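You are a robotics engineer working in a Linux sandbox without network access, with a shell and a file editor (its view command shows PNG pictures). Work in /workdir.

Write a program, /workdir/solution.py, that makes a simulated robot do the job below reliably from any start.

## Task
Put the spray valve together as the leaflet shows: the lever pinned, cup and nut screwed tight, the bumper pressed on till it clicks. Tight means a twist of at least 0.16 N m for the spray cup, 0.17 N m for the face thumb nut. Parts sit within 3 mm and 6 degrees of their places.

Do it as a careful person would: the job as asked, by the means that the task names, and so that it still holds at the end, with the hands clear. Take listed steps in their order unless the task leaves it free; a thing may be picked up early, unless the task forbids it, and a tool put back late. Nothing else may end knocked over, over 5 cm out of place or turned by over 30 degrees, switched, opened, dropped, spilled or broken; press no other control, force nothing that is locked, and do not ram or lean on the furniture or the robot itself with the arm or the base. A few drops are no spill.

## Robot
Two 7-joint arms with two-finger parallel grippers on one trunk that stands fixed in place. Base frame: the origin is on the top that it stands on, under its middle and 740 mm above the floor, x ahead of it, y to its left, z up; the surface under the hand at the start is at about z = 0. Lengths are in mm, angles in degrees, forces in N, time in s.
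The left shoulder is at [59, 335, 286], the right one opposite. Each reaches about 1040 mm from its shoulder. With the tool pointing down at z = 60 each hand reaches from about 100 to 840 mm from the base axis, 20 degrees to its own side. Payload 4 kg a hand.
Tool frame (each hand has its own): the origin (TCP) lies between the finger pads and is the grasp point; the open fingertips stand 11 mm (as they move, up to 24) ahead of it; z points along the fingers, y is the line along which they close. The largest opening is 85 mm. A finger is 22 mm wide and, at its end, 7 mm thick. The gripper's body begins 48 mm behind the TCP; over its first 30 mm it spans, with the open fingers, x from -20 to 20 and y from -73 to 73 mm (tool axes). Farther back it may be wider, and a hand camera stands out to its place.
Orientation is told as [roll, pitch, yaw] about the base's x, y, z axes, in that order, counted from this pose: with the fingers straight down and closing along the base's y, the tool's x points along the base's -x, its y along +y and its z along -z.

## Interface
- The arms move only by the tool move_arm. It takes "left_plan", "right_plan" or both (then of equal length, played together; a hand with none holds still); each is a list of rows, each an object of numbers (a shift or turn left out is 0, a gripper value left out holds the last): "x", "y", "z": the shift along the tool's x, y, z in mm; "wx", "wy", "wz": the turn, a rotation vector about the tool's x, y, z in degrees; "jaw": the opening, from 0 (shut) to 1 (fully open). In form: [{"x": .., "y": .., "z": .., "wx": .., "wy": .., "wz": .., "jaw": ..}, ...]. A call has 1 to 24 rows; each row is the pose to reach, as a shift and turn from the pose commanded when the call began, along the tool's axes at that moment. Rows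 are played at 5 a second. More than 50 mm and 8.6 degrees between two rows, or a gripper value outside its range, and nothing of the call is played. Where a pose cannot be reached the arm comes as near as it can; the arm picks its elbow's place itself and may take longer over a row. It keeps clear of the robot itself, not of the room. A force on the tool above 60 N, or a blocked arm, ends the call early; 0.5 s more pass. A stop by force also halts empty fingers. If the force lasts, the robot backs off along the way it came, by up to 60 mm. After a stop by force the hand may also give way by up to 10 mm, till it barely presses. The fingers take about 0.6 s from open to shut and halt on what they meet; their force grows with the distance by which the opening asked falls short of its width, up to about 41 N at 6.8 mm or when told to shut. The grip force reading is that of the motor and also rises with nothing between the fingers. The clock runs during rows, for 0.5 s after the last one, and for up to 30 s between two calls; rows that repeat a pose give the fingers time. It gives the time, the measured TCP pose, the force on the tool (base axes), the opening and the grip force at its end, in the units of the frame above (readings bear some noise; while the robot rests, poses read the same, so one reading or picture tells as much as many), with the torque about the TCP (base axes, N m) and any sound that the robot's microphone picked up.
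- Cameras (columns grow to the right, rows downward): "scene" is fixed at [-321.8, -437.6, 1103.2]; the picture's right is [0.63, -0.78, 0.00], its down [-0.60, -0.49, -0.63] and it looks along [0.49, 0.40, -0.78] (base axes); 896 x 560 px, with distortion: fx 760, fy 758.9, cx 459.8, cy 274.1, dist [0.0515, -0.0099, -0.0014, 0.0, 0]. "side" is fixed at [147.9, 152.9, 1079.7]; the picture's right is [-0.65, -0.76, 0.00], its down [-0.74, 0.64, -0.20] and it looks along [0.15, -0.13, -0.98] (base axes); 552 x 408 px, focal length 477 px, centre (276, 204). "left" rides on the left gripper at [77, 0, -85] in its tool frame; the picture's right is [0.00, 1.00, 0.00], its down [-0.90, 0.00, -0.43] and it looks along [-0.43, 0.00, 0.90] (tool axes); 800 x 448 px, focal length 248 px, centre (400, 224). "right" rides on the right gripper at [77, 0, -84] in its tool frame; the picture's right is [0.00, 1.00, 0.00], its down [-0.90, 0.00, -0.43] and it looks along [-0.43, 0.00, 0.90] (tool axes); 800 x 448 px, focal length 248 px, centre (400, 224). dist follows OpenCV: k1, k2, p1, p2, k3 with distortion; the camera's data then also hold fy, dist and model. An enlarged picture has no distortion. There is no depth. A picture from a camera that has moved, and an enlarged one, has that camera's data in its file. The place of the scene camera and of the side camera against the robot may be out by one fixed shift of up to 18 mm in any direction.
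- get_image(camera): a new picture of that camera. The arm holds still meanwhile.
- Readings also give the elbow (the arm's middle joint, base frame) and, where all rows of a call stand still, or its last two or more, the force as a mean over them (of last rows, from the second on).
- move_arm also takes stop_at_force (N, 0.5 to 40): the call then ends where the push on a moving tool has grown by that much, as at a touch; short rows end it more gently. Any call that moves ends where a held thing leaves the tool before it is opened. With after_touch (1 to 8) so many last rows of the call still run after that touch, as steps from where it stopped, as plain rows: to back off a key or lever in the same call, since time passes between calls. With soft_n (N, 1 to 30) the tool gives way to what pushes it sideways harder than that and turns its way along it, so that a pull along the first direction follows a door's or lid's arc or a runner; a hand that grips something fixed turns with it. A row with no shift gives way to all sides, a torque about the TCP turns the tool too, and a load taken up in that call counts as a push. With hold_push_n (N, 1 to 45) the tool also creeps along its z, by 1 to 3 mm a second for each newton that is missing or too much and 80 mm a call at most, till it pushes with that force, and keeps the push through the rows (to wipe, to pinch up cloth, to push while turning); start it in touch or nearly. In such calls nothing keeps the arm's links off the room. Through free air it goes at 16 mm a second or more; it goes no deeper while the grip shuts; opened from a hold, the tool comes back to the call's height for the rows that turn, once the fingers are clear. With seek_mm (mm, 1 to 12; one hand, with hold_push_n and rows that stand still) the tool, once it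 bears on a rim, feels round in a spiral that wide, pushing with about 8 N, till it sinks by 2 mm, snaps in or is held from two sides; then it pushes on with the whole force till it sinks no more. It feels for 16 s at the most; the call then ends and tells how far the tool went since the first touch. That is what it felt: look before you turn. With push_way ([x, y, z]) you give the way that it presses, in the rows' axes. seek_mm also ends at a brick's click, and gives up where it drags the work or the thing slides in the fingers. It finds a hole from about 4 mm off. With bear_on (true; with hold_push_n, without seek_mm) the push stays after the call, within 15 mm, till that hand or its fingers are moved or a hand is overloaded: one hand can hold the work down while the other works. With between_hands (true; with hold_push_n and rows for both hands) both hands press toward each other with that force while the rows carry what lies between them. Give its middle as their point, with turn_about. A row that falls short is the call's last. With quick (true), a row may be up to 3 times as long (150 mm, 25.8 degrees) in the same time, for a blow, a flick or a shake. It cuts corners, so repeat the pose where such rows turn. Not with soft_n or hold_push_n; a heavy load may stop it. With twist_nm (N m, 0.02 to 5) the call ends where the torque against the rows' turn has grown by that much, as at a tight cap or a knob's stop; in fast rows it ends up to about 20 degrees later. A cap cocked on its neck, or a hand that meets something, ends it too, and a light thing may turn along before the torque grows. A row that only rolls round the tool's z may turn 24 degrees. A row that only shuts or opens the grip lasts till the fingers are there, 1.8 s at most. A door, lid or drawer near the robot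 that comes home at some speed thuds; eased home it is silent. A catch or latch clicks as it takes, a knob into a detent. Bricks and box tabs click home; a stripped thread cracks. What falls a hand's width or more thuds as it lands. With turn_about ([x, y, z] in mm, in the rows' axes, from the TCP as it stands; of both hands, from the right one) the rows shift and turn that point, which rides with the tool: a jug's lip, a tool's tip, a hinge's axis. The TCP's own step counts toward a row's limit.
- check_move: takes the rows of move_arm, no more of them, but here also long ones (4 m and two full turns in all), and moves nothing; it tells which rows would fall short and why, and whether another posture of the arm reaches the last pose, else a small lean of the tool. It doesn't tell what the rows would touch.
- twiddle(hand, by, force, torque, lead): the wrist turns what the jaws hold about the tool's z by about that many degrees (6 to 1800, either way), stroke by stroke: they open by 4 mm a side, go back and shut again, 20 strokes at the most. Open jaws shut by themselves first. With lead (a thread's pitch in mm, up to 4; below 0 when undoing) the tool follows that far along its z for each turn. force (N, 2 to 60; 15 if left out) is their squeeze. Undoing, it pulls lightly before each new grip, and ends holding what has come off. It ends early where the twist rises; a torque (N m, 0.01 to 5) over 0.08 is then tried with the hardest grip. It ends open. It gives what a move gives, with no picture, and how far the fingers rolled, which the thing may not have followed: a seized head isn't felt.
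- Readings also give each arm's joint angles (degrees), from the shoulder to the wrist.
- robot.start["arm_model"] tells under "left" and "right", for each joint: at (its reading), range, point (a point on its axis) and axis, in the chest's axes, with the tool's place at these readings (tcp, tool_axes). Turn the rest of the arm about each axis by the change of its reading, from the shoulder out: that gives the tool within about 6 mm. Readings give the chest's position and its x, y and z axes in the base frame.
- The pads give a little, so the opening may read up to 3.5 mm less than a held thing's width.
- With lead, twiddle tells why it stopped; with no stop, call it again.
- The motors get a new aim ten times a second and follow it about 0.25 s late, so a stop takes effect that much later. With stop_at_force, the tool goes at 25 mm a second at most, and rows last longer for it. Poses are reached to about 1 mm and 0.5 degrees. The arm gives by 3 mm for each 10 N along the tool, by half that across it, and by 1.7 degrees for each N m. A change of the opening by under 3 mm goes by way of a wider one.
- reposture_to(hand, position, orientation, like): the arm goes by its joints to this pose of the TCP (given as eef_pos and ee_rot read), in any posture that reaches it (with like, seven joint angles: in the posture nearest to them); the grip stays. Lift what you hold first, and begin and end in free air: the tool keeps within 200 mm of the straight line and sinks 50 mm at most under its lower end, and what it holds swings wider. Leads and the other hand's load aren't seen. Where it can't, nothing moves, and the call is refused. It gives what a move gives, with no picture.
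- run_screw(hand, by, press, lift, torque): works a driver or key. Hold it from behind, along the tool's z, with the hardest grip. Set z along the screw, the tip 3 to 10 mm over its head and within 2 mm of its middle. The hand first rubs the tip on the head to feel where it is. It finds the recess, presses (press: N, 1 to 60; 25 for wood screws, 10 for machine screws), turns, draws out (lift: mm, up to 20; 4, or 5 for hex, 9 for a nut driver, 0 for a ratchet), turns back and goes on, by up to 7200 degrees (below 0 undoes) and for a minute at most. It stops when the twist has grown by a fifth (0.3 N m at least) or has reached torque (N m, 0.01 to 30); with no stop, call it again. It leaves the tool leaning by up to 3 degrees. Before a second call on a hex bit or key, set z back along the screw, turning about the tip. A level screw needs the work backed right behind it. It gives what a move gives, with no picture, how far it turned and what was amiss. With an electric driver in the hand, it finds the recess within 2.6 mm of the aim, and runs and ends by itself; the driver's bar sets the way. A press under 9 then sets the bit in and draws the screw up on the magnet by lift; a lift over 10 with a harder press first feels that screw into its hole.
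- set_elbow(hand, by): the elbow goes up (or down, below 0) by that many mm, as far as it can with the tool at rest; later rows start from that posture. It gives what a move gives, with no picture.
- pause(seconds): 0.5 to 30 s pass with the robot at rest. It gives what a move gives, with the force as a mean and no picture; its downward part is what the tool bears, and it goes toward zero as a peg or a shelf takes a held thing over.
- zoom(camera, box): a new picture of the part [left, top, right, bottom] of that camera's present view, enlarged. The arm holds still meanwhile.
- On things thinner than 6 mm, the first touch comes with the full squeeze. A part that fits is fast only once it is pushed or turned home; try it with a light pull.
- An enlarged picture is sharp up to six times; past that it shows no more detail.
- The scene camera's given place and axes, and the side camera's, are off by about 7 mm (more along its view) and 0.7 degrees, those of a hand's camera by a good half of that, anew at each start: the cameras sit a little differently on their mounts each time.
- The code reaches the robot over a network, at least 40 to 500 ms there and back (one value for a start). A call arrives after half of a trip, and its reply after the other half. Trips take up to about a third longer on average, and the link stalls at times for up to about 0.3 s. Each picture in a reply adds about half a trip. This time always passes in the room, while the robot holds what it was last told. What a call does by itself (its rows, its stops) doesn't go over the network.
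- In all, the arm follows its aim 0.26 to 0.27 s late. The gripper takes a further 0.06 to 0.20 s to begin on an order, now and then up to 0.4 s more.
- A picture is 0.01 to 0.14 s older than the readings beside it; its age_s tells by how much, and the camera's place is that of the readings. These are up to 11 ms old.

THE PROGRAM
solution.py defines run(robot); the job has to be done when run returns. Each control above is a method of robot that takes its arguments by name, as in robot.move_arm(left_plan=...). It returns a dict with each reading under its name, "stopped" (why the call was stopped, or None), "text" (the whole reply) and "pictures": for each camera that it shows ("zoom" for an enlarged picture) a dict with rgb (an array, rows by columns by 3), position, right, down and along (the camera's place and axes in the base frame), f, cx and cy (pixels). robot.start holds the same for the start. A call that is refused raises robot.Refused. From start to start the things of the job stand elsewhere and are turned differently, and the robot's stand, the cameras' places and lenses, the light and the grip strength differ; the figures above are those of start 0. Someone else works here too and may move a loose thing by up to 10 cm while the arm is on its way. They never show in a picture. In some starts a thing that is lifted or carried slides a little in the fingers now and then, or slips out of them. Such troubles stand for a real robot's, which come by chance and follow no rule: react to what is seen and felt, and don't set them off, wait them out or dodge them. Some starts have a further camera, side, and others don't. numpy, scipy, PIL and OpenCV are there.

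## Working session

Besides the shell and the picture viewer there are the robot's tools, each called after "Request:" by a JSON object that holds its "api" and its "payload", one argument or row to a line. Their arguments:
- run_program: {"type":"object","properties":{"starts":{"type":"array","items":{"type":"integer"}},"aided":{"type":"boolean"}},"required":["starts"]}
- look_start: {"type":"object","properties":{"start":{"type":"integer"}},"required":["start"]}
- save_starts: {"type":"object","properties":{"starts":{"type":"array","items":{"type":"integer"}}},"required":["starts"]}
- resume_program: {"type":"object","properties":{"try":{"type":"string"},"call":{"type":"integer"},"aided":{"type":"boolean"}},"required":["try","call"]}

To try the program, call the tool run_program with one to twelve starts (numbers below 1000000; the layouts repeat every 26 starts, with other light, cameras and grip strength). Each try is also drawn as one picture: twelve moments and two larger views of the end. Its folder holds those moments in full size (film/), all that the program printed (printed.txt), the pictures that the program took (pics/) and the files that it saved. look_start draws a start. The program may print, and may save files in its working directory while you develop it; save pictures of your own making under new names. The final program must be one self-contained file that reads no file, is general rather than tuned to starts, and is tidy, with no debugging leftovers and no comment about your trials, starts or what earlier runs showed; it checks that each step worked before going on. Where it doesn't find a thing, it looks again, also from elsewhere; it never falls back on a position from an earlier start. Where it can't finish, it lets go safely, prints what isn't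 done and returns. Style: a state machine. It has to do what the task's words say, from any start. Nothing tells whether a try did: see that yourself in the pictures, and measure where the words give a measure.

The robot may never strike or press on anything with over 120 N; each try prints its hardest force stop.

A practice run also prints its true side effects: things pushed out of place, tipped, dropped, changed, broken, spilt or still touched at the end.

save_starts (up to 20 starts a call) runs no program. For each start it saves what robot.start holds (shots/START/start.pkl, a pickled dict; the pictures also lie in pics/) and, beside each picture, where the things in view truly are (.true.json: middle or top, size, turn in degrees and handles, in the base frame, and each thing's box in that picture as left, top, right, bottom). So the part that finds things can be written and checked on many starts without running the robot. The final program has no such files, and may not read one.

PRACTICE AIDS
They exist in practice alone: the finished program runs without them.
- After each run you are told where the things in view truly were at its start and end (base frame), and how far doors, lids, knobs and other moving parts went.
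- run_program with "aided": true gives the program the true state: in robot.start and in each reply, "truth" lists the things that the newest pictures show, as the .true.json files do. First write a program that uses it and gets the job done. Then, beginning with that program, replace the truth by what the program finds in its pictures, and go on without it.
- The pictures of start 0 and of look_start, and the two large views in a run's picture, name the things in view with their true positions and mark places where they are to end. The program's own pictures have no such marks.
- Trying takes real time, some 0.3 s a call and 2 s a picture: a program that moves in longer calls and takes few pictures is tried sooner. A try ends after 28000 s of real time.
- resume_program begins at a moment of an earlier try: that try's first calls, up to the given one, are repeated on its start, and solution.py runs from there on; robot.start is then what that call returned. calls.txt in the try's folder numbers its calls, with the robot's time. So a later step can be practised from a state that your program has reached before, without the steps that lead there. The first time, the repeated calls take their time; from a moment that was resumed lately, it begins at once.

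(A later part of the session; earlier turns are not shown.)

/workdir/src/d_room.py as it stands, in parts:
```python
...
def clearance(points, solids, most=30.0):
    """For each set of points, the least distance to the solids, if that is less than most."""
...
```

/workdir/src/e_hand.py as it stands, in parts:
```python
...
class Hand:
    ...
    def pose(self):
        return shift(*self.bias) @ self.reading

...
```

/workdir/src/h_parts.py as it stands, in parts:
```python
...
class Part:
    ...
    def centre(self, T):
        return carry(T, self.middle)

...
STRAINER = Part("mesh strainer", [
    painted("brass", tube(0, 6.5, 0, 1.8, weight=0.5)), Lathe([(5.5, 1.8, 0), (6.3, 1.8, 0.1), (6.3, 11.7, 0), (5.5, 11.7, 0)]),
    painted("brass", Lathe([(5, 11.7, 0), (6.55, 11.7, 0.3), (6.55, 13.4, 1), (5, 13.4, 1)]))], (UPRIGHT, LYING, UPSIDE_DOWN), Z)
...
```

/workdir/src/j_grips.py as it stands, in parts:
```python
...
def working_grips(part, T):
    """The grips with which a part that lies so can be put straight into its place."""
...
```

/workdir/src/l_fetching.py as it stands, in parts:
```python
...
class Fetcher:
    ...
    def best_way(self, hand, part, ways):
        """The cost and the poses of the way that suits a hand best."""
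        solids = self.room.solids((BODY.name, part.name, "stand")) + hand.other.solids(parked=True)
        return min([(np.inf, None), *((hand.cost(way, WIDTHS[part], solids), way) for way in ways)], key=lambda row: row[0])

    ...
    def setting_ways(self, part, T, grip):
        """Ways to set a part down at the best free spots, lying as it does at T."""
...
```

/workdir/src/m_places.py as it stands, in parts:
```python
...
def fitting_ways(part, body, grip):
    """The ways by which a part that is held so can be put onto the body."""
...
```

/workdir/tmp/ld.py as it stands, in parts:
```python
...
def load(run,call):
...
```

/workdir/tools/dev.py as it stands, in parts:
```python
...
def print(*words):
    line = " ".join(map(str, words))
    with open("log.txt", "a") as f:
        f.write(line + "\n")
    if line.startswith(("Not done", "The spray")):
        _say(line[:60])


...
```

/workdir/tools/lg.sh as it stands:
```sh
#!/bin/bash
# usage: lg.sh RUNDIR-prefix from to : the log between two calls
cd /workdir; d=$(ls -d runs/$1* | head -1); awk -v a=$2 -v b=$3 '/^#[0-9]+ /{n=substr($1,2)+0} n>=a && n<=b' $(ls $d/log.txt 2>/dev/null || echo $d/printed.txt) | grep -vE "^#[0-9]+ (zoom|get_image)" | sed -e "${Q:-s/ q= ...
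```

View /workdir/runs/044_start0/film.png

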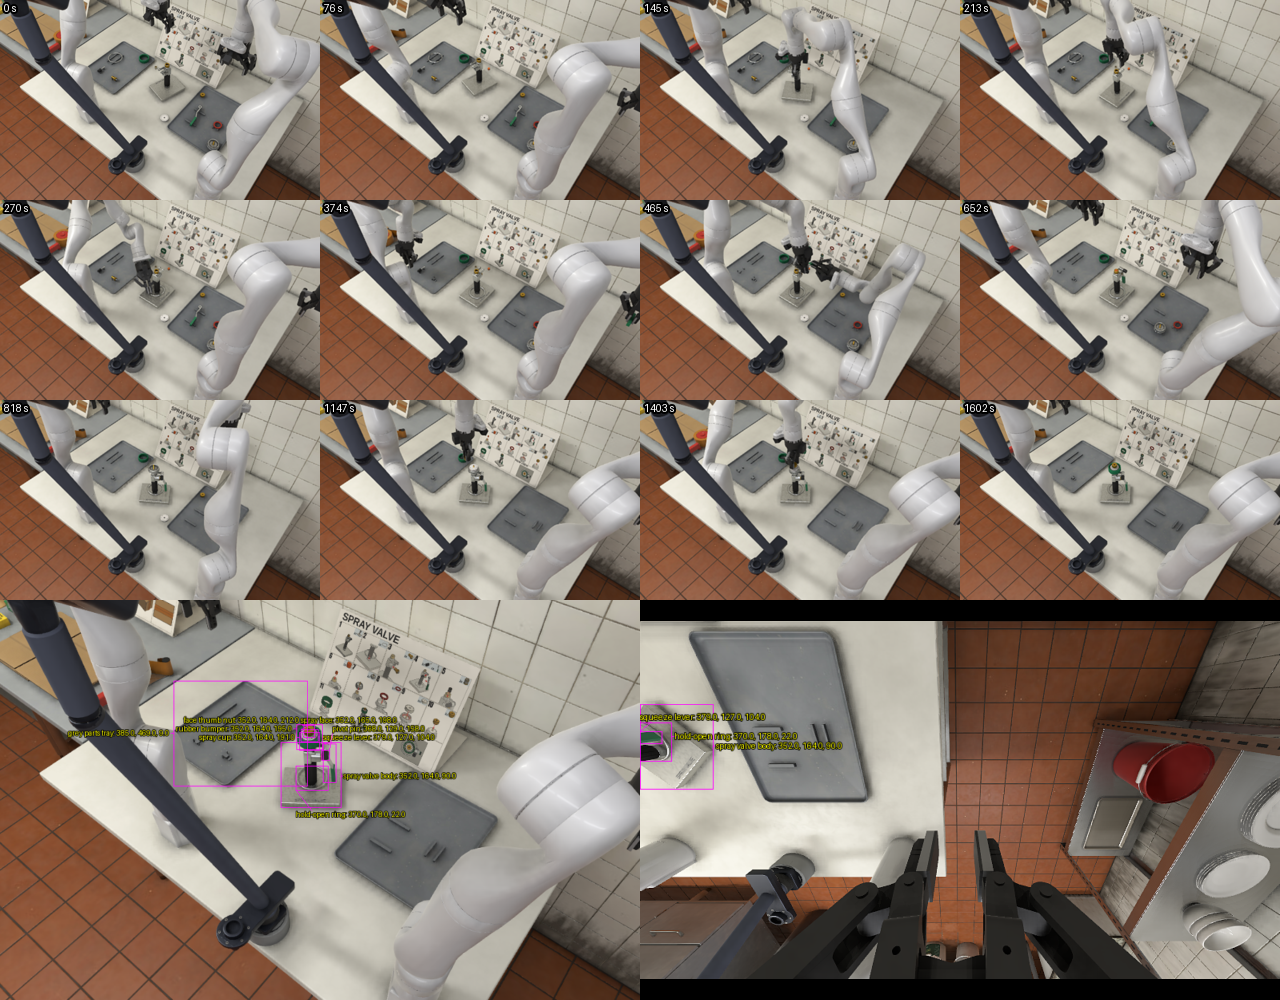

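```bash
cd /workdir; W=190 tools/lg.sh 044_start0 14 24; echo ...; W=190 tools/lg.sh 044_start0 573 611; grep -E "SEE body" runs/044_start0/log.txt | cut -c1-150
```

```text
STATE stand_body valve body call=14 t=11 real=85 
  PLAN valve body right cost=16 cam=162 open=55 tcp=[422.7,144.1,140.0]
#15 rp l  p=[360.1,489.8,375.7] r=[0,0,180] F=[0,0,-0.2] w=85.3 t=49
#16 rp r  p=[483.8,124.8,269.8] r=[0,0,-17] F=[-1.0,-0.4,-0.3] w=85.4 t=52
#17 mv r1  p=[484.0,124.6,270.0] r=[0,0,-17] F=[0,0.1,0] w=55.5 t=53
#19 rp r  p=[421.3,143.8,235.2] r=[0,0,-17] F=[0,0.2,-0.1] w=55.5 t=55
  SEE body [18, 20] sp=[6,6,0,0,0,6] sup=0.44 merit=0.40 moved=[-0.8,0.2,0]/[0,0,0] err=[0.9,0.2,0] tilt=0 dyaw=-0.5
  SEE body [18, 20] sp=[2,2,0,0,0,2] sup=0.44 merit=0.40 moved=[0,0,0]/[0,0,0] err=[0.9,0.2,0] tilt=0 dyaw=-0.5
  PLAN valve body right cost=2 cam=162 open=55 tcp=[421.9,144.2,140.0]
#21 mv r18 sf4.0 p=[421.5,143.8,171.9] r=[0,0,-17] F=[0.5,0.3,-0.4] w=55.5 t=62 STOP: row 15 force
In stand_body: the right hand met something on its way
STATE recover valve body call=21 t=62 real=132 
#22 mv r4 sf8.0 p=[420.8,144.0,236.6] r=[0,0,-17] F=[1.0,0.2,-0.8] w=55.5 t=65
#23 rp r  p=[359.2,-490.3,375.6] r=[0,0,180] F=[0.3,0.9,-0.7] w=55.5 t=70
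STATE survey valve body call=23 t=70 real=138 
#24 rp l  p=[299.6,229.8,470.2] r=[0,0,0] F=[0.1,-0.4,0.7] w=85.3 t=76
...
  SEE cup [571, 573] sp=[2,2,0,0,0,0] sup=0.55 merit=0.48 moved=[-0.7,0,0]/[0,0,0] err=[-0.3,0.7,-0.2] tilt=0
  SEE nut [571, 573] sp=[1,1,4,0,0,0] sup=0.65 merit=0.62 moved=[0,0,-1.3]/[0,0,0] err=[-0.3,0.7,-0.5] tilt=0
SEAT OFFSET [ 0.01 -0.01 -0.35]
STATE press_on rubber bumper call=573 t=1527 real=2072 face[-1,1,198]/0 nut[0,0,212]/0
  PLAN rubber bumper left cost=12 cam=-30 open=75 tcp=[512.6,388.4,30.1]
#574 rp l  p=[455.7,420.5,111.3] r=[0,0,150] F=[-0.9,0,0.3] w=38.5 t=1533
#575 mv l1  p=[455.5,420.8,111.3] r=[0,0,150] F=[0.1,1.1,-0.4] w=75.3 t=1534
#577 rp l  p=[511.9,388.6,76.2] r=[0,0,150] F=[-1.1,-0.1,0.4] w=75.3 t=1535
  SEE bumper [576, 578] sp=[6,6,4,0,0,0] sup=0.31 merit=0.28 moved=[-1.6,0.1,-1.6]/[0,0,0] err=[0,0.5,-1.9] tilt=0
  SEE bumper [576, 578] sp=[2,2,0,0,0,0] sup=0.26 merit=0.24 moved=[0.9,-0.4,0]/[0,0,0] err=[1.0,0.1,-0.3] tilt=0
  PLAN rubber bumper left cost=6 cam=-30 open=75 tcp=[511.9,388.1,30.1]
#579 mv l8 sf4.0 p=[510.8,387.5,37.4] r=[0,0,150] F=[-0.7,-0.3,0.2] w=75.3 t=1543
#580 mv l1  p=[511.3,387.5,38.1] r=[0,0,150] F=[-0.8,0.2,0.3] w=75.3 t=1544
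#581 mv l1  p=[511.8,388.9,37.2] r=[0,0,150] F=[0.2,-0.1,-0.8] w=75.3 t=1545
#582 mv l1  p=[511.2,387.8,37.9] r=[0,0,150] F=[-0.4,0.1,0.1] w=75.3 t=1546
#583 mv l5 sf4.0 p=[511.5,389.4,28.9] r=[0,0,150] F=[-0.8,1.0,0.3] w=75.3 t=1547
  SEE bumper [584] sp=[2,2,0,0,0,0] sup=0.28 merit=0.24 moved=[0.2,-0.1,0]/[0,0,0] err=[1.1,0,-0.2] tilt=0
#585 mv l1  p=[511.5,389.3,29.2] r=[0,0,150] F=[0.6,0.1,0.4] w=58.2 t=1549
#586 mv l3 sf8.0 p=[512.2,389.6,76.3] r=[0,0,150] F=[-0.2,-0.4,0.7] w=58.2 t=1552
  SEE bumper [587] sp=[1,0,1,1,2,1] sup=0.36 merit=0.32 moved=[0.4,-0.3,-0.5]/[-0.2,2.9,0] err=[0.5,-0.4,-0.4] tilt=0
  SEE bumper [587] sp=[5,1,5,2,6,2] sup=0.41 merit=0.39 moved=[-1.7,1.0,-2.0]/[-0.6,0.9,0] err=[-1.7,0.9,-1.9] tilt=0
#588 rp l  p=[323.2,176.1,317.8] r=[-1,1,156] F=[-0.1,-0.4,-0.1] w=58.2 t=1559
#589 rp l  p=[325.3,176.3,267.1] r=[0,1,156] F=[0,0,0.3] w=58.2 t=1560
  SEE cup [590] sp=[4,4,0,0,0,0] sup=0.60 merit=0.40 moved=[0,-0.3,0]/[0,0,0] err=[-0.3,0.3,-0.2] tilt=0
  SEE bumper [591] sp=[1,0,1,1,2,1] sup=0.39 merit=0.37 moved=[0,0,0]/[0,-0.1,0] err=[-1.3,0.8,-1.7] tilt=1
  SEE bumper [591] sp=[5,1,5,2,6,2] sup=0.39 merit=0.37 moved=[0,0,0]/[-0.1,0,0] err=[-1.3,0.8,-1.7] tilt=1
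#592 mv l3  p=[352.4,162.9,256.8] r=[0,1,156] F=[0.2,0,0.2] w=58.2 t=1566
#593 mv l6 sf3.0 p=[352.2,163.1,225.4] r=[0,1,156] F=[-0.4,-0.4,-0.5] w=58.2 t=1568
#594 mv l1  p=[352.8,163.8,225.5] r=[0,1,156] F=[-0.6,0.5,0.7] w=58.2 t=1569
#595 mv l1  p=[352.8,163.7,225.4] r=[0,1,156] F=[-1.3,0.7,-0.5] w=58.2 t=1570
#596 mv l1  p=[352.0,164.4,225.3] r=[0,1,156] F=[-0.1,-0.2,-0.5] w=58.2 t=1571
#597 mv l11 sf3.0 p=[351.6,165.1,221.1] r=[0,1,156] F=[0.3,-0.2,0.9] w=58.2 t=1572 STOP: row 5 force
#598 mv l5 hold_push=6.0 push_way=[0,0,1.0] seek_mm=3.0 p=[350.9,164.5,209.4] r=[0,1,156] F=[0.5,0.6,0.9] w=58.2 t=1578 STOP: stopped in row 5 (left hand): it sank and bears again, or is hel
    TEXT: the left tool went since the first touch: [-0.9, -0.3, -11.8] | heard: snap
#599 mv l10 sf26.0 p=[351.7,164.2,205.2] r=[0,2,156] F=[-4.0,2.5,23.1] w=58.2 t=1581
#600 mv l10 sf34.0 p=[352.7,163.8,198.5] r=[0,2,156] F=[-4.8,4.7,36.3] w=57.9 t=1583
#601 mv l2  p=[352.6,163.9,198.3] r=[0,2,156] F=[0.6,0.3,-0.8] w=72.8 t=1585
    TEXT: heard: pop
#602 mv l5 sf8.0 p=[351.6,164.3,268.2] r=[0,0,156] F=[0.1,0.8,0.2] w=72.8 t=1589
STATE check_seat rubber bumper call=602 t=1589 real=2144 nut[0,0,212]/0 bump[0,0,195]/0
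#603 rp l  p=[351.4,164.5,263.8] r=[0,0,157] F=[-1.4,0.1,-0.2] w=72.8 t=1590
#605 rp l  p=[291.5,190.2,299.2] r=[0,0,156] F=[0.3,0,1.1] w=72.8 t=1591
  SEE cup [604, 606] sp=[2,2,0,0,0,0] sup=0.39 merit=0.30 moved=[-0.2,0.4,0]/[0,0,0] err=[-0.4,0.8,-0.2] tilt=0
  SEE bumper [604, 606] sp=[1,1,4,0,0,0] sup=0.34 merit=0.30 moved=[-0.4,-0.4,-2.4]/[0,0,0] err=[-0.8,0.4,-1.7] tilt=0
SEAT OFFSET [ 0.09 -0.54 -1.44]
STATE finish None call=606 t=1591 real=2155 nut[0,0,212]/0 bump[0,0,195]/0
#607 rp l  p=[359.5,490.1,375.5] r=[0,0,-180] F=[0.2,-0.2,0.2] w=72.8 t=1602
The spray valve is put together.
  SEE body [18, 20] sp=[6,6,0,0,0,6] sup=0.44 merit=0.40 moved=[-0.8,0.2,-0.0]/[0.0,0.0,-0.0] err=[0.9,0.2,0.0] tilt=0 dyaw=-0.5 (2.6s)
  SEE body [18, 20] sp=[2,2,0,0,0,2] sup=0.44 merit=0.40 moved=[-0.0,0.0,-0.0]/[0.0,0.0,0.0] err=[0.9,0.2,0.0] tilt=0 dyaw=-0.5 (1.1s)
  SEE body [38, 40] sp=[6,6,0,0,0,6] sup=0.44 merit=0.41 moved=[0.7,0.0,-0.0]/[-0.0,0.0,0.2] err=[1.0,-0.4,0.0] tilt=0 dyaw=-0.2 (3.5s)
  SEE body [38, 40] sp=[2,2,0,0,0,2] sup=0.44 merit=0.41 moved=[0.0,-0.0,-0.0]/[-0.0,0.0,-0.0] err=[1.1,-0.4,0.0] tilt=0 dyaw=-0.2 (1.4s)
  SEE body [45] sp=[2,2,0,0,0,0] sup=0.37 merit=0.31 moved=[-0.1,-0.1,-0.0]/[-0.0,0.0,-0.0] err=[0.9,-0.4,0.0] tilt=0 dyaw=-0.2 (0.7s)
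  SEE body [51, 53] sp=[6,6,0,0,0,6] sup=0.45 merit=0.39 moved=[1.4,4.1,-0.0]/[0.0,0.0,0.0] err=[0.9,-0.1,-0.0] tilt=0 dyaw=-0.3 (2.6s)
  SEE body [51, 53] sp=[2,2,0,0,0,2] sup=0.44 merit=0.39 moved=[-0.0,0.0,-0.0]/[0.0,0.0,-0.0] err=[0.9,-0.1,0.0] tilt=0 dyaw=-0.3 (1.0s)
  SEE body [54, 56] sp=[6,6,0,0,0,6] sup=0.48 merit=0.43 moved=[0.0,0.0,-0.0]/[-0.0,0.0,-0.3] err=[0.9,-0.0,0.0] tilt=0 dyaw=-0.6 (3.0s)
  SEE body [54, 56] sp=[2,2,0,0,0,2] sup=0.48 merit=0.43 moved=[0.0,0.0,-0.0]/[-0.0,0.0,0.0] err=[0.9,-0.0,0.0] tilt=0 dyaw=-0.6 (1.2s)
  SEE body [60] sp=[2,2,0,0,0,0] sup=0.38 merit=0.32 moved=[-0.2,-0.6,-0.0]/[-0.0,0.0,-0.0] err=[0.7,-0.6,0.0] tilt=0 dyaw=-0.6 (0.7s)
  SEE body [65, 67] sp=[6,6,0,0,0,6] sup=0.49 merit=0.40 moved=[0.3,1.1,-0.0]/[-0.0,-0.0,-0.1] err=[1.1,0.3,-0.0] tilt=0 dyaw=-0.7 (1.8s)
  SEE body [65, 67] sp=[2,2,0,0,0,2] sup=0.49 merit=0.40 moved=[-0.0,0.0,-0.0]/[0.0,-0.0,-0.0] err=[1.1,0.3,0.0] tilt=0 dyaw=-0.7 (0.8s)
  SEE body [69, 71] sp=[6,6,0,0,0,6] sup=0.47 merit=0.40 moved=[-0.2,0.1,-0.0]/[-0.0,-0.0,-0.0] err=[0.9,0.4,0.0] tilt=0 dyaw=-0.8 (2.5s)
  SEE body [69, 71] sp=[2,2,0,0,0,2] sup=0.47 merit=0.40 moved=[-0.0,-0.0,-0.0]/[-0.0,-0.0,-0.0] err=[0.9,0.4,0.0] tilt=0 dyaw=-0.8 (1.0s)
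  SEE body [74] sp=[2,2,0,0,0,0] sup=0.38 merit=0.31 moved=[0.1,0.2,-0.0]/[0.0,-0.0,0.0] err=[1.1,0.6,0.0] tilt=0 dyaw=-0.8 (1.0s)
  SEE body [79, 81] sp=[6,6,0,0,0,6] sup=0.43 merit=0.36 moved=[0.2,0.5,-0.0]/[-0.0,-0.0,0.1] err=[0.9,0.2,-0.0] tilt=0 dyaw=0.3 (3.6s)
  SEE body [79, 81] sp=[2,2,0,0,0,2] sup=0.43 merit=0.36 moved=[-0.0,0.0,-0.0]/[-0.0,-0.0,-0.0] err=[0.9,0.2,0.0] tilt=0 dyaw=0.3 (1.3s)
  SEE body [96] sp=[4,4,0,0,0,3] sup=0.74 merit=0.67 moved=[-0.9,0.2,0.0]/[-0.0,0.0,-0.2] err=[0.1,0.5,0.0] tilt=0 dyaw=0.1 (0.8s)
  SEE body [127] sp=[4,4,0,0,0,3] sup=0.64 merit=0.59 moved=[0.1,0.0,-0.0]/[0.0,0.0,0.2] err=[0.1,0.5,0.0] tilt=0 dyaw=0.2 (1.4s)
  SEE body [176, 177] sp=[4,4,0,0,0,3] sup=0.54 merit=0.52 moved=[-0.1,-0.1,-0.0]/[-0.0,0.0,0.3] err=[0.1,0.3,0.0] tilt=0 dyaw=0.6 (2.1s)
  SEE body [230] sp=[4,4,0,0,0,3] sup=0.66 merit=0.61 moved=[0.7,0.9,0.0]/[0.0,0.0,0.6] err=[0.7,-0.0,0.0] tilt=0 dyaw=0.1 (2.0s)
  SEE body [241, 243] sp=[2,2,0,0,0,3] sup=0.64 merit=0.62 moved=[-0.1,-0.1,-0.0]/[-0.0,0.0,-0.3] err=[0.6,0.0,0.0] tilt=0 dyaw=-0.1 (1.8s)
  SEE body [258] sp=[4,4,0,0,0,3] sup=0.62 merit=0.57 moved=[0.2,-0.1,0.0]/[0.0,-0.0,0.2] err=[0.8,-0.2,0.0] tilt=0 dyaw=0.0 (1.9s)
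  SEE body [269, 271] sp=[2,2,0,0,0,3] sup=0.59 merit=0.54 moved=[0.0,0.1,-0.0]/[-0.0,0.0,-0.3] err=[0.8,0.0,0.0] tilt=0 dyaw=-0.3 (1.6s)
  SEE body [313] sp=[4,4,0,0,0,3] sup=0.67 merit=0.59 moved=[-0.1,-0.1,-0.0]/[-0.0,0.0,-0.1] err=[0.6,0.0,0.0] tilt=0 dyaw=-0.3 (2.4s)
```

```bash
cd /workdir; W=230 tools/lg.sh 044_start0 281 287; echo ...; W=250 tools/lg.sh 044_start0 312 329 | grep -v SEE; echo ...; W=250 tools/lg.sh 044_start0 392 406; echo ...; W=250 tools/lg.sh 044_start0 476 484;  W=250 tools/lg.sh 044_start0 552 569 | grep -A1 twid; cat runs/044_start0/printed.txt | tail -5 | cut -c1-600
```

```text
#281 mv l4 sf4.0 p=[273.8,-229.3,31.8] r=[0,0,-70] F=[0.6,-0.2,-0.2] w=69.2 t=618
  SEE cup [282] sp=[2,2,0,0,0,0] sup=0.62 merit=0.57 moved=[0,-0.1,0]/[0,0,0] err=[0.3,-0.1,-0.2] tilt=0
#283 mv l1  p=[273.8,-229.6,32.5] r=[0,0,-70] F=[0.3,-1.4,-0.2] w=53.7 t=620
#284 mv l4 sf8.0 p=[273.6,-230.4,102.8] r=[0,0,-70] F=[-1.1,-0.6,-2.0] w=53.7 t=623
  SEE cup [285] sp=[1,0,1,1,2,1] sup=0.53 merit=0.50 moved=[0.1,0.1,-0.7]/[0.1,-0.1,0] err=[-0.1,0.3,0] tilt=0
  SEE cup [285] sp=[5,1,5,2,6,2] sup=0.55 merit=0.51 moved=[0.6,-1.4,-2.3]/[0.4,-0.4,0] err=[0.4,-1.2,-1.5] tilt=0
#286 rp l  p=[341.7,-56.2,150.4] r=[0,0,4] F=[0.3,0.5,0.3] w=43.3 t=631 STOP: stopped (left hand): the held thing left the tool
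In start_thread: the spray cup has left the fingers
STATE recover spray cup call=286 t=631 real=914 stra[1,0,163]/0 rest[0,0,175]/0
#287 rp l  p=[359.7,490.1,375.7] r=[0,0,180] F=[0.1,0.3,-0.4] w=43.3 t=636
STATE survey spray cup call=287 t=636 real=918 stra[1,0,163]/0 rest[0,0,175]/0
...
#312 rp l  p=[332.3,174.9,254.5] r=[0,0,150] F=[0.8,0.5,-2.0] w=53.7 t=711
#315 mv l3  p=[358.2,160.3,243.5] r=[0,0,151] F=[-1.1,0.5,-3.0] w=53.7 t=719
#316 mv l6 sf3.0 p=[357.6,160.1,213.6] r=[0,0,151] F=[0.3,0.1,-1.4] w=53.7 t=720
#317 mv l1  p=[359.2,160.0,213.3] r=[0,0,151] F=[0.5,-0.1,-1.5] w=53.7 t=721
#318 mv l1  p=[357.4,160.2,212.5] r=[0,0,151] F=[0.1,-0.6,-1.6] w=53.7 t=722
#319 mv l1  p=[358.3,160.2,213.2] r=[0,0,151] F=[-0.1,0,-1.7] w=53.7 t=723
#320 mv l12 sf3.0 p=[358.8,160.4,209.8] r=[0,0,151] F=[-0.2,0,-1.3] w=53.7 t=724 STOP: row 5 force
#321 mv l5 hold_push=6.0 push_way=[0,0,1.0] seek_mm=3.0 p=[357.9,160.1,201.8] r=[0,0,150] F=[0.9,0.5,-1.5] w=53.7 t=737 STOP: stopped in row 5 (left hand): it sank and bears again, or is held from two sides
    TEXT: the left tool went since the first touch: [-1.0, -0.2, -7.8]
#322 mv l24 hold_push=6.0 twist_nm=0.2 p=[357.4,161.1,208.5] r=[0,0,-50] F=[-0.3,1.6,-27.5] w=53.1 t=744
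#323 mv l2  p=[357.5,161.4,209.1] r=[0,0,-50] F=[0,0.2,-0.6] w=67.7 t=746
STATE tighten spray cup call=323 t=746 real=1089 rest[1,-1,175]/0 cup[0,0,195]/0
#324 mv l2 sf6.0 p=[360.0,157.8,209.0] r=[0,0,-50] F=[-0.3,-1.2,-0.2] w=67.7 t=747
In tighten: the left hand met something on its way
STATE recover spray cup call=324 t=747 real=1090 rest[1,-1,175]/0 cup[0,0,195]/0
#325 mv l20 sf8.0 p=[359.0,159.9,224.5] r=[0,0,-106] F=[-0.5,0.4,-0.4] w=67.7 t=749
    TEXT: left hand out of reach, approached as far as the arm can: row 8 (row 8: joint 6, 7 at its end (1 is at the shoulder); short by 2.0 mm and 8.0 degrees)
#326 reposture_to REFUSED [360,490,546] [0,0,180] [-28,9,0,52,0,119,28] it found no way there; nothing moved
#326 rp l  p=[387.1,333.8,303.8] r=[38,13,40] F=[0.4,0,0.7] w=67.7 t=755
#327 reposture_to REFUSED [360,490,546] [0,0,180] [-28,9,0,52,0,119,28] it found no way there; nothing moved
#327 rp l  p=[397.4,409.0,403.2] r=[23,-14,109] F=[-0.5,-0.1,-0.6] w=67.7 t=758
#328 reposture_to REFUSED [360,490,546] [0,0,180] [-28,9,0,52,0,119,28] it found no way there; nothing moved
#328 rp l  p=[359.4,490.4,376.4] r=[0,0,180] F=[-0.9,-0.2,-1.0] w=67.7 t=761
STATE survey spray cup call=328 t=761 real=1105 rest[1,-1,175]/0 cup[0,0,195]/0
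#329 rp l  p=[300.0,230.2,469.9] r=[0,0,0] F=[-0.6,1.1,0] w=67.7 t=768
...
  FIND valve body 0.07 [354,827,90] truth ([350.0, 168.0, 90.0], 0)
STATE tighten spray cup call=392 t=895 real=1300 rest[1,-1,175]/0 cup[0,0,195]/0
#393 rp r  p=[358.8,-489.4,375.8] r=[0,0,-180] F=[-0.7,0,-0.6] w=24.0 t=908
#394 rp l  p=[350.7,167.2,265.4] r=[0,0,40] F=[-0.1,-0.8,-0.7] w=67.7 t=912
  SEE cup [395] sp=[4,4,0,0,0,0] sup=0.49 merit=0.48 moved=[0.5,1.5,0]/[0,0,0] err=[1.3,1.0,-4.1] tilt=0
#396 mv l12 sf6.0 p=[350.7,169.6,199.2] r=[0,0,40] F=[0.6,-0.5,0.2] w=67.7 t=918
#397 mv l1  p=[351.6,168.8,199.7] r=[0,0,40] F=[0,0.4,0.6] w=67.7 t=918
#398 mv l1  p=[351.6,168.9,199.5] r=[0,0,40] F=[0.4,-0.3,0.5] w=67.7 t=919
#399 mv l1  p=[350.0,169.3,198.5] r=[0,0,40] F=[-0.2,0.7,0.8] w=67.7 t=920
#400 twiddle l by=1440 lead=1.35 torque=0.25 p=[349.6,168.2,196.4] r=[0,0,-80] F=[-0.3,0.4,0.4] w=66.1 t=982
    TEXT: fingers rolled: 840.0 | strokes: 6
#401 mv l1  p=[349.5,168.2,196.3] r=[0,0,-80] F=[0.7,0,-0.2] w=73.1 t=983
#402 mv l1 sf6.0 p=[351.1,169.5,198.3] r=[0,0,-80] F=[0,0.3,0] w=67.7 t=984
#403 mv l1  p=[351.1,169.1,199.1] r=[0,0,-80] F=[-0.9,0.4,-0.7] w=67.7 t=984
#404 twiddle l by=1440 lead=1.35 torque=0.25 p=[350.1,167.9,200.1] r=[1,0,58] F=[0.4,-0.3,-0.1] w=66.6 t=1009 STOP: the twist at the wrist rose to the torque asked for
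    TEXT: fingers rolled: 95.0 | strokes: 3
#405 mv l1  p=[350.1,167.9,200.1] r=[1,0,58] F=[-0.5,-0.1,-0.5] w=66.6 t=1010
#406 mv l3 sf8.0 p=[350.5,168.4,254.2] r=[1,0,58] F=[-0.4,-0.5,0.7] w=66.6 t=1013
STATE check_seat spray cup call=406 t=1013 real=1443 rest[1,-1,175]/0 cup[0,0,191]/0
...
  SEE nut [476] sp=[1,0,1,1,2,1] sup=0.68 merit=0.58 moved=[0,0,0]/[0.1,0,0] err=[0.4,0,-0.5] tilt=1
  SEE nut [476] sp=[5,1,5,2,6,2] sup=0.68 merit=0.58 moved=[0,0,0]/[0.2,0,0] err=[0.4,0,-0.5] tilt=1
#477 mv l3  p=[350.7,167.7,280.3] r=[0,-1,152] F=[0.3,-0.3,0.8] w=24.7 t=1154
#478 mv l6 sf3.0 p=[349.9,168.1,248.3] r=[0,-1,152] F=[0.2,0.3,-0.4] w=24.7 t=1156
#479 mv l1  p=[349.9,167.7,248.6] r=[0,-1,152] F=[-0.7,0.7,-1.5] w=24.7 t=1157
#480 mv l10 sf3.0 p=[349.9,167.7,241.0] r=[0,-1,152] F=[1.4,-0.2,-0.4] w=24.7 t=1159 STOP: row 7 force
#481 mv l24 hold_push=6.0 twist_nm=0.2 p=[346.4,169.7,237.3] r=[0,0,-48] F=[-1.8,-1.5,-28.0] w=24.2 t=1165
#482 mv l2  p=[348.7,167.8,234.6] r=[0,0,-48] F=[-0.1,-0.8,-1.0] w=38.1 t=1167
STATE tighten face thumb nut call=482 t=1167 real=1660 face[-1,1,198]/0 nut[0,0,217]/0
#483 mv l1 sf6.0 p=[349.9,168.1,250.2] r=[0,0,-48] F=[1.0,0.3,0.3] w=38.1 t=1168
In tighten: the left hand met something on its way
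STATE recover face thumb nut call=483 t=1168 real=1661 face[-1,1,198]/0 nut[0,0,217]/0
#484 mv l20 sf8.0 p=[348.8,167.7,263.5] r=[0,-1,-106] F=[0,0.5,-0.6] w=38.1 t=1170
    TEXT: left hand out of reach, approached as far as the arm can: row 8 (row 8: joint 6, 7 at its end (1 is at the shoulder); short by 2.0 mm and 6.0 degrees)
#558 twiddle l by=1440 lead=1.1 torque=0.25 p=[351.8,164.4,234.4] r=[0,0,-80] F=[-1.6,0.3,-0.1] w=37.3 t=1403
    TEXT: fingers rolled: 840.0 | strokes: 6
--
#562 twiddle l by=1440 lead=1.1 torque=0.25 p=[351.7,164.9,236.0] r=[0,-1,-81] F=[0,-0.4,0.4] w=37.3 t=1478
    TEXT: fingers rolled: 900.0 | strokes: 6
--
#567 twiddle l by=1440 lead=1.1 torque=0.25 p=[351.8,164.1,236.7] r=[0,0,115] F=[0.8,-0.2,0.4] w=37.2 t=1519 STOP: the twist at the wrist rose to the torque asked for
    TEXT: fingers rolled: 218.0 | strokes: 4
The spray valve is put together.
```

```bash
cd /workdir; W=210 tools/lg.sh 044_start3 87 101; echo ...;  W=210 tools/lg.sh 044_start3 118 130; echo ...;  W=210 tools/lg.sh 044_start3 146 165;
```

```text
#87 mv r3 sf8.0 p=[269.1,363.3,82.1] r=[0,25,-97] F=[-0.2,-0.6,0] w=20.8 t=216
  SEE cartridge [88] sp=[1,0,1,1,2,1] sup=0.69 merit=0.62 moved=[-0.2,-1.0,-0.3]/[-0.1,0,-0.1] err=[0.8,0.3,-0.2] tilt=90
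  SEE cartridge [88] sp=[5,1,5,2,6,2] sup=0.69 merit=0.62 moved=[-0.2,-1.0,-0.5]/[-0.2,0,-0.1] err=[0.8,0.2,-0.4] tilt=90
#89 rp r  p=[493.1,84.1,218.6] r=[0,25,-7] F=[-0.5,0.1,0.3] w=20.8 t=227
#90 rp r  p=[493.1,84.2,149.2] r=[0,25,-7] F=[0.5,-0.2,-0.5] w=20.8 t=228
  SEE body [91] sp=[4,4,0,0,0,3] sup=0.55 merit=0.50 moved=[0.1,-0.1,0]/[0,0,0.2] err=[1.6,0.2,0] tilt=0 dyaw=0.4
  SEE cartridge [92] sp=[1,0,1,1,2,1] sup=0.71 merit=0.63 moved=[0,-0.1,-0.1]/[-0.5,0,0] err=[0.9,-0.4,-0.2] tilt=90
  SEE cartridge [92] sp=[5,1,5,2,6,2] sup=0.72 merit=0.63 moved=[0,-0.1,-0.2]/[-1.7,-0.1,0.1] err=[0.9,-0.4,-0.2] tilt=90
#93 mv r4 sf3.0 p=[470.5,88.2,149.2] r=[-1,25,-7] F=[0,0.1,-0.1] w=20.8 t=234
#94 mv r1  p=[470.7,87.9,148.9] r=[-1,25,-7] F=[0.2,0,-1.1] w=20.8 t=235
#95 mv r1  p=[471.0,86.9,148.2] r=[-1,25,-7] F=[-0.8,-0.3,-0.3] w=20.8 t=235
#96 mv r1  p=[470.5,88.0,149.4] r=[-1,25,-7] F=[-0.6,1.1,-0.8] w=20.8 t=236
#97 mv r15 sf3.0 p=[453.8,89.8,147.8] r=[-1,25,-7] F=[0.1,-0.1,0.1] w=20.8 t=240 STOP: row 14 force
#98 mv r5 hold_push=5.0 push_way=[0.9,0,0.4] p=[453.6,89.5,147.3] r=[-1,25,-7] F=[5.5,-1.1,-1.3] w=20.8 t=241
#99 mv r5 hold_push=5.0 push_way=[0.9,0,0.4] seek_mm=3.0 p=[455.2,89.1,145.6] r=[-5,25,-9] F=[1.3,-1.7,0.2] w=20.8 t=256 STOP: stopped in row 5 (right hand): it sank and bears again, or is held from two sides
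    TEXT: the right tool went since the first touch: [1.6, -0.3, -1.7]
#100 mv r5 hold_push=5.0 push_way=[0.9,0,0.4] seek_mm=4.0 p=[455.3,86.6,145.7] r=[-5,25,-9] F=[0.1,0.8,-1.0] w=20.8 t=265 STOP: stopped in row 5 (right hand): it sank and bears again, or is held from two sides
    TEXT: the right tool went since the first touch: [0.1, -2.4, 0.1]
In insert_cartridge: the valve cartridge does not go into its hole
STATE recover valve cartridge call=100 t=265 real=405 ring[0,1,22]/0
#101 mv r1 sf8.0 p=[475.7,87.4,148.5] r=[-1,25,-7] F=[-0.9,0.3,-0.2] w=20.7 t=266
...
#118 rp r  p=[495.7,80.4,218.3] r=[-1,25,-8] F=[0.2,0,0.2] w=20.7 t=330
#119 rp r  p=[495.6,79.9,148.6] r=[-1,25,-8] F=[0.7,-0.4,-1.3] w=20.7 t=332
  SEE body [120] sp=[4,4,0,0,0,3] sup=0.53 merit=0.42 moved=[-0.1,-0.4,0]/[0,0,0.1] err=[1.1,-0.3,0] tilt=0 dyaw=0.6
  SEE cartridge [121] sp=[1,0,1,1,2,1] sup=0.67 merit=0.60 moved=[0,0,0.6]/[-0.2,-2.0,0.3] err=[0.3,-0.1,-0.9] tilt=92
  SEE cartridge [121] sp=[5,1,5,2,6,2] sup=0.68 merit=0.60 moved=[0,0,0.7]/[-0.9,-2.3,0.4] err=[0.3,-0.1,-0.8] tilt=92
#122 mv r4 sf3.0 p=[471.9,83.5,148.9] r=[-1,23,-9] F=[0.3,-0.5,-1.2] w=20.7 t=336
#123 mv r1  p=[471.8,83.1,148.0] r=[-1,23,-9] F=[0.6,-0.1,-0.4] w=20.7 t=337
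#124 mv r1  p=[472.5,81.9,149.2] r=[-1,23,-9] F=[0.7,-0.3,-0.6] w=20.7 t=338
#125 mv r1  p=[471.8,83.2,147.5] r=[-1,23,-9] F=[-0.3,0.4,-1.0] w=20.7 t=339
#126 mv r15 sf3.0 p=[467.6,83.1,148.0] r=[-1,23,-9] F=[-0.8,-0.2,0.1] w=20.7 t=341 STOP: row 6 force
#127 mv r5 hold_push=5.0 push_way=[0.9,0,0.4] p=[457.4,84.7,148.1] r=[-1,23,-9] F=[0.4,0.7,-2.6] w=20.7 t=342
#128 mv r5 hold_push=5.0 push_way=[0.9,0,0.4] seek_mm=3.0 p=[457.5,80.5,145.5] r=[-4,24,-11] F=[7.7,5.7,-4.9] w=20.7 t=360
    TEXT: the right tool went since the first touch: [1.4, -4.5, -2.3]
#129 mv r5 hold_push=5.0 push_way=[0.9,0,0.4] seek_mm=4.0 p=[458.3,80.2,145.6] r=[-9,24,-10] F=[5.6,6.1,4.1] w=20.7 t=376
    TEXT: the right tool went since the first touch: [0.8, -0.2, 0]
In insert_cartridge: the valve cartridge does not go into its hole
STATE recover valve cartridge call=129 t=376 real=573 ring[0,1,22]/0
#130 mv r2 sf8.0 p=[459.0,78.7,145.6] r=[-6,24,-10] F=[-0.2,-2.2,1.6] w=20.7 t=378 STOP: row 2 force
...
#146 rp r  p=[497.0,65.8,217.4] r=[-1,23,-14] F=[-1.0,0.5,-0.5] w=20.7 t=431
#147 rp r  p=[497.6,65.1,148.9] r=[-1,23,-14] F=[0.2,-0.4,-0.3] w=20.7 t=432
  SEE body [148] sp=[4,4,0,0,0,3] sup=0.54 merit=0.43 moved=[0,-0.2,0]/[0,0,0.3] err=[0.9,-0.6,0] tilt=0 dyaw=0
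  SEE cartridge [149] sp=[1,0,1,1,2,1] sup=0.39 merit=0.35 moved=[-0.6,1.1,-1.4]/[-0.1,3.8,-2.1] err=[0.6,0.4,-0.7] tilt=79
  SEE cartridge [149] sp=[5,1,5,2,6,2] sup=0.65 merit=0.61 moved=[-0.3,0.7,-1.6]/[-0.4,9.4,-3.9] err=[0.9,0,-0.9] tilt=79
#150 mv r4 sf3.0 p=[478.6,72.1,146.8] r=[-1,32,-10] F=[-0.9,-0.2,-0.1] w=20.7 t=438
#151 mv r1  p=[479.0,71.1,145.9] r=[-1,32,-10] F=[0.1,-0.4,-0.8] w=20.7 t=439
#152 mv r15 sf3.0 p=[458.2,75.5,144.9] r=[-1,32,-10] F=[0.7,-0.1,-1.3] w=20.7 t=442 STOP: row 15 force
#153 mv r2  p=[458.2,75.5,144.9] r=[-1,32,-10] F=[-0.1,0.2,0.6] w=29.7 t=444
#154 mv r3  p=[487.5,68.2,145.6] r=[-1,32,-10] F=[-0.3,-1.0,-1.5] w=29.7 t=445
#155 mv r1 sf8.0 p=[501.3,62.5,145.6] r=[0,35,-13] F=[-0.1,0.4,0.3] w=29.7 t=446
STATE push_home valve cartridge call=155 t=446 real=685 ring[0,1,22]/0 cart[28,-1,131]/93
#156 rp r  p=[501.0,64.5,144.9] r=[0,35,-13] F=[-1.3,0.7,0.4] w=29.7 t=447
#157 mv r1  p=[501.0,64.5,144.7] r=[0,35,-13] F=[-0.1,0.4,-0.8] w=0.2 t=448
  SEE cartridge [158] sp=[7,1,1,0,0,1] sup=0.25 merit=0.24 moved=[0.5,-0.2,-0.2]/[0,0,0.3] err=[0.7,0.1,0.1] tilt=93
#159 mv r5 sf6.0 p=[476.9,70.9,145.2] r=[0,35,-13] F=[0.1,0,-0.4] w=0.2 t=451
#160 mv r12 sf3.0 p=[468.3,72.2,144.0] r=[0,35,-13] F=[1.1,-1.0,-0.2] w=0.2 t=454 STOP: row 12 force
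#161 mv r5 hold_push=5.0 push_way=[0.8,0,0.6] p=[467.9,72.0,144.0] r=[0,35,-13] F=[5.0,-0.4,0.3] w=0.2 t=456
#162 mv r4  p=[499.5,66.2,144.2] r=[0,35,-12] F=[-0.2,0.6,-0.2] w=0.2 t=457
  SEE cartridge [163] sp=[7,1,1,0,0,1] sup=0.37 merit=0.36 moved=[-4.4,1.0,0.3]/[0,0,-0.2] err=[1.8,0.3,1.6] tilt=90
#164 mv r1 sf8.0 p=[501.3,64.4,145.6] r=[0,35,-13] F=[-1.0,-0.2,0] w=0.2 t=459
#165 mv r4 sf8.0 p=[501.1,64.1,206.4] r=[0,35,-14] F=[0,-0.4,0.1] w=0.2 t=462
    TEXT: right hand out of reach, approached as far as the arm can: row 4 (row 4: joint 6 at its end (1 is at the shoulder); short by 19.0 mm and 0 degrees)
STATE pin_lever pivot pin call=165 t=462 real=705 ring[0,1,22]/0 cart[22,-1,130]/90
  PLAN squeeze lever right cost=68 cam=5 open=23 tcp=[321.5,-140.2,38.0]
```

```bash
cd /workdir; W=210 tools/lg.sh 044_start6 93 126; echo ...;  W=210 tools/lg.sh 044_start6 183 194;
```

```text
#93 rp r  p=[377.0,79.2,300.4] r=[-1,34,1] F=[0,0.8,-0.5] w=20.9 t=243
#94 rp r  p=[405.6,79.8,188.2] r=[-1,34,1] F=[0.8,-1.2,-0.5] w=20.9 t=245
#95 rp r  p=[377.3,78.9,147.5] r=[-1,34,1] F=[0,1.0,-0.4] w=20.9 t=246
  SEE body [96] sp=[4,4,0,0,0,3] sup=0.62 merit=0.56 moved=[0,0.5,0]/[0,0,-0.4] err=[-0.5,0.4,0] tilt=0 dyaw=-0.4
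  SEE cartridge [97] sp=[1,0,1,1,2,1] sup=0.75 merit=0.69 moved=[0,0,0]/[0,-0.7,-0.1] err=[-1.5,1.0,-1.3] tilt=89
  SEE cartridge [97] sp=[5,1,5,2,6,2] sup=0.75 merit=0.69 moved=[-0.1,0,-0.2]/[-0.1,-1.0,-0.1] err=[-1.6,1.0,-1.5] tilt=89
#98 mv r4 sf3.0 p=[354.0,78.6,147.6] r=[-1,34,0] F=[0.2,0.4,-0.5] w=20.9 t=251
#99 mv r15 sf3.0 p=[350.8,78.6,148.1] r=[-1,34,0] F=[1.0,-1.4,-0.8] w=20.9 t=252 STOP: row 5 force
#100 mv r5 hold_push=5.0 push_way=[0.8,0,0.6] p=[344.8,78.5,147.0] r=[-1,34,0] F=[0.2,0.8,-4.1] w=20.9 t=254
#101 mv r5 hold_push=5.0 push_way=[0.8,0,0.6] seek_mm=3.0 p=[334.4,77.2,144.3] r=[-2,35,-1] F=[5.6,3.3,-5.8] w=20.9 t=273
    TEXT: the right tool went since the first touch: [0.5, -1.3, -2.2]
#102 mv r2  p=[334.4,77.3,144.2] r=[-3,35,-1] F=[0.3,-0.1,0.3] w=30.3 t=274
#103 mv r3  p=[361.8,77.0,147.2] r=[-2,35,0] F=[-0.1,-0.3,0.2] w=30.3 t=276
#104 mv r1 sf8.0 p=[377.6,78.5,145.2] r=[0,35,0] F=[0.5,0,-0.2] w=30.3 t=277
STATE push_home valve cartridge call=104 t=277 real=405 ring[-1,-1,22]/0 cart[26,-1,130]/94
#105 mv r1  p=[377.5,78.5,145.1] r=[0,35,0] F=[-0.9,-0.2,-0.3] w=0 t=278
  SEE cartridge [106] sp=[7,1,1,0,0,1] sup=0.26 merit=0.24 moved=[1.5,-1.1,-0.1]/[0,0,-0.5] err=[0.1,1.1,1.2] tilt=94
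#107 mv r5 sf6.0 p=[352.9,77.7,145.3] r=[0,35,0] F=[0.4,-0.7,-0.6] w=0 t=280
#108 mv r13 sf3.0 p=[346.0,77.6,145.1] r=[0,35,0] F=[1.3,0.8,0.2] w=0 t=283 STOP: row 10 force
#109 mv r5 hold_push=5.0 push_way=[0.8,0,0.6] p=[345.8,77.6,145.0] r=[0,35,0] F=[5.1,0.2,0.5] w=0 t=284
#110 mv r4  p=[375.9,77.9,144.0] r=[0,36,0] F=[1.0,-0.7,0.2] w=0 t=286
  SEE cartridge [111] sp=[7,1,1,0,0,1] sup=0.41 merit=0.40 moved=[-2.7,-1.3,0.1]/[0,0,-1.2] err=[-0.2,0.9,1.4] tilt=90
#112 mv r5 sf6.0 p=[347.8,78.3,144.7] r=[0,36,0] F=[-0.3,-0.1,-0.3] w=0 t=288
#113 mv r9 sf4.0 p=[346.2,77.8,145.0] r=[0,35,0] F=[-0.1,0.2,0.1] w=0 t=290 STOP: row 7 force
#114 mv r5 hold_push=6.0 push_way=[0.8,0,0.6] p=[345.9,77.8,144.9] r=[0,35,0] F=[6.4,0,-0.1] w=0 t=292
#115 mv r4  p=[377.3,79.2,144.4] r=[0,36,0] F=[-0.2,0.6,-0.6] w=0 t=293
  SEE cartridge [116] sp=[7,1,1,0,0,1] sup=0.38 merit=0.35 moved=[-2.7,-1.2,0.3]/[0,0,-1.0] err=[-0.1,1.1,1.6] tilt=90
#117 mv r5 sf6.0 p=[347.6,78.7,144.3] r=[0,36,0] F=[0.5,0.5,0.6] w=0 t=296
#118 mv r9 sf5.0 p=[346.3,78.9,145.0] r=[0,35,0] F=[1.0,-0.3,-0.4] w=0 t=297 STOP: row 7 force
#119 mv r5 hold_push=7.0 push_way=[0.8,0,0.6] p=[345.9,78.8,145.1] r=[0,35,0] F=[6.0,1.0,0.2] w=0 t=299
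#120 mv r4  p=[375.1,77.9,143.7] r=[0,36,0] F=[0.6,0,0.2] w=0 t=300
  SEE cartridge [121] sp=[7,1,1,0,0,1] sup=0.39 merit=0.38 moved=[-2.8,-1.4,0]/[0,0,-1.0] err=[-0.2,0.8,1.3] tilt=90
#122 mv r5 sf6.0 p=[349.9,78.6,145.4] r=[0,35,-1] F=[0.4,-1.4,0.3] w=0 t=303
#123 mv r9 sf6.0 p=[345.6,78.5,145.1] r=[0,35,-1] F=[6.4,-0.8,0.3] w=0 t=305
#124 mv r5 hold_push=8.0 push_way=[0.8,0,0.6] p=[345.5,78.2,145.4] r=[0,34,-1] F=[7.8,-0.5,-0.1] w=0 t=307
#125 mv r4  p=[374.8,78.6,144.8] r=[0,35,0] F=[0,-0.3,0.3] w=0 t=308
In push_home: the valve cartridge does not go home
STATE recover valve cartridge call=125 t=308 real=445 ring[-1,-1,22]/0 cart[22,-1,130]/90
#126 mv r2  p=[374.7,78.6,144.7] r=[0,36,0] F=[0.4,0.6,0.4] w=14.1 t=310
...
#183 mv r2 sf6.0 p=[429.0,55.3,130.4] r=[88,26,-5] F=[-0.5,-0.3,-0.4] w=9.8 t=461
  SEE body [184, 185] sp=[4,4,0,0,0,3] sup=0.66 merit=0.63 moved=[0.6,-0.4,0]/[0,0,-0.4] err=[-0.1,-0.6,0] tilt=0 dyaw=-0.4
  SEE lever [186, 187] sp=[1,0,1,1,1,1] sup=0.44 merit=0.38 moved=[0.4,-1.1,0]/[0.1,-1.4,-0.3] err=[-0.2,-0.1,-0.8] tilt=60
  SEE lever [186, 187] sp=[5,1,5,2,6,2] sup=0.44 merit=0.38 moved=[0.4,-1.0,0]/[-0.2,-1.5,-0.4] err=[-0.2,0,-0.8] tilt=60
#188 mv r1  p=[426.7,53.5,131.4] r=[88,25,-7] F=[0.7,-0.1,-1.3] w=9.8 t=466
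#189 mv r1  p=[426.9,53.5,131.2] r=[88,25,-7] F=[-0.6,-0.6,-0.5] w=9.8 t=467
#190 mv r1  p=[427.1,54.6,132.3] r=[88,25,-7] F=[-0.5,-0.5,-0.7] w=9.8 t=468
#191 mv r1  p=[426.5,53.6,131.2] r=[88,25,-7] F=[0.2,0.2,-0.8] w=9.8 t=468
#192 mv r13 sf3.0 p=[423.1,53.5,131.4] r=[88,25,-7] F=[0.6,-0.1,-0.6] w=9.8 t=470 STOP: row 5 force
In pin_lever: the right hand met something on its way
STATE recover pivot pin call=192 t=470 real=667 ring[-1,-1,22]/0 cart[22,-1,130]/90
#193 mv l1 sf8.0 p=[319.9,32.6,215.9] r=[-1,-20,-91] F=[-0.2,0,-0.2] w=15.6 t=471
#194 mv l4 sf8.0 p=[319.6,32.8,285.8] r=[-1,-20,-91] F=[0.1,0.1,-0.8] w=15.6 t=474
```

```bash
cd /workdir; W=170 tools/lg.sh 044_start0 36 47 | grep -E "PLAN|mv"; cd tmp; cat > t1.py <<'EOF'
from ld import *
for run,call in (('044_start3',236),('044_start6',252),('044_start9',336)):
    job=load(run,call); b=job.bench; f=job.fetcher
    T=b.places[STRAINER]; print(run,T[:3,3],T[2,2],[ (h.side,h.part,h.pose[:3,3]) for h in job.hands])
    grip=working_grips(STRAINER,T)[0][2]
    for h in job.hands:
        print(h.side,f.best_way(h,STRAINER,fitting_ways(STRAINER,b.body,grip))[0], f.best_way(h,STRAINER,f.setting_ways(STRAINER,T,grip))[0])
    print({k:round(float(clearance(STRAINER.centre(T)[None,None],v,200.)[0]),1) for k,v in job.room.things.items()})
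EOF
python t1.py
```

```text
  PLAN valve body right cost=2 cam=164 open=55 tcp=[424.1,197.6,140.0]
#41 mv r18 sf4.0 p=[424.4,196.9,148.1] r=[0,0,-16] F=[-0.4,0.4,-0.6] w=55.5 t=135
#42 mv r1  p=[422.3,197.1,148.0] r=[0,0,-16] F=[-0.5,-0.2,-0.4] w=55.5 t=136
#43 mv r1  p=[423.2,197.8,148.8] r=[0,0,-16] F=[-0.5,0.3,-0.5] w=55.5 t=137
#44 mv r5 sf4.0 p=[421.3,198.4,139.3] r=[0,0,-16] F=[-0.3,0.3,0.3] w=55.5 t=138
#46 mv r1  p=[421.3,198.2,139.8] r=[0,0,-16] F=[-1.0,-2.4,-0.2] w=30.1 t=140
#47 mv r19 hold_push=20.0 push_way=[0,0,-1.0] p=[371.4,167.9,142.9] r=[-2,-1,-59] F=[0.7,-1.0,-21.6] w=30.1 t=145
044_start3 [288.  139.4  13.4] -1.0 [('left', None, array([360.3, 489.8, 375.9])), ('right', None, array([451.7,  -7. , 105.8]))]Traceback (most recent call last):
  File "/workdir/tmp/t1.py", line 5, in <module>
    grip=working_grips(STRAINER,T)[0][2]
         ~~~~~~~~~~~~~~~~~~~~~~~~~^^^
IndexError: list index out of range
```

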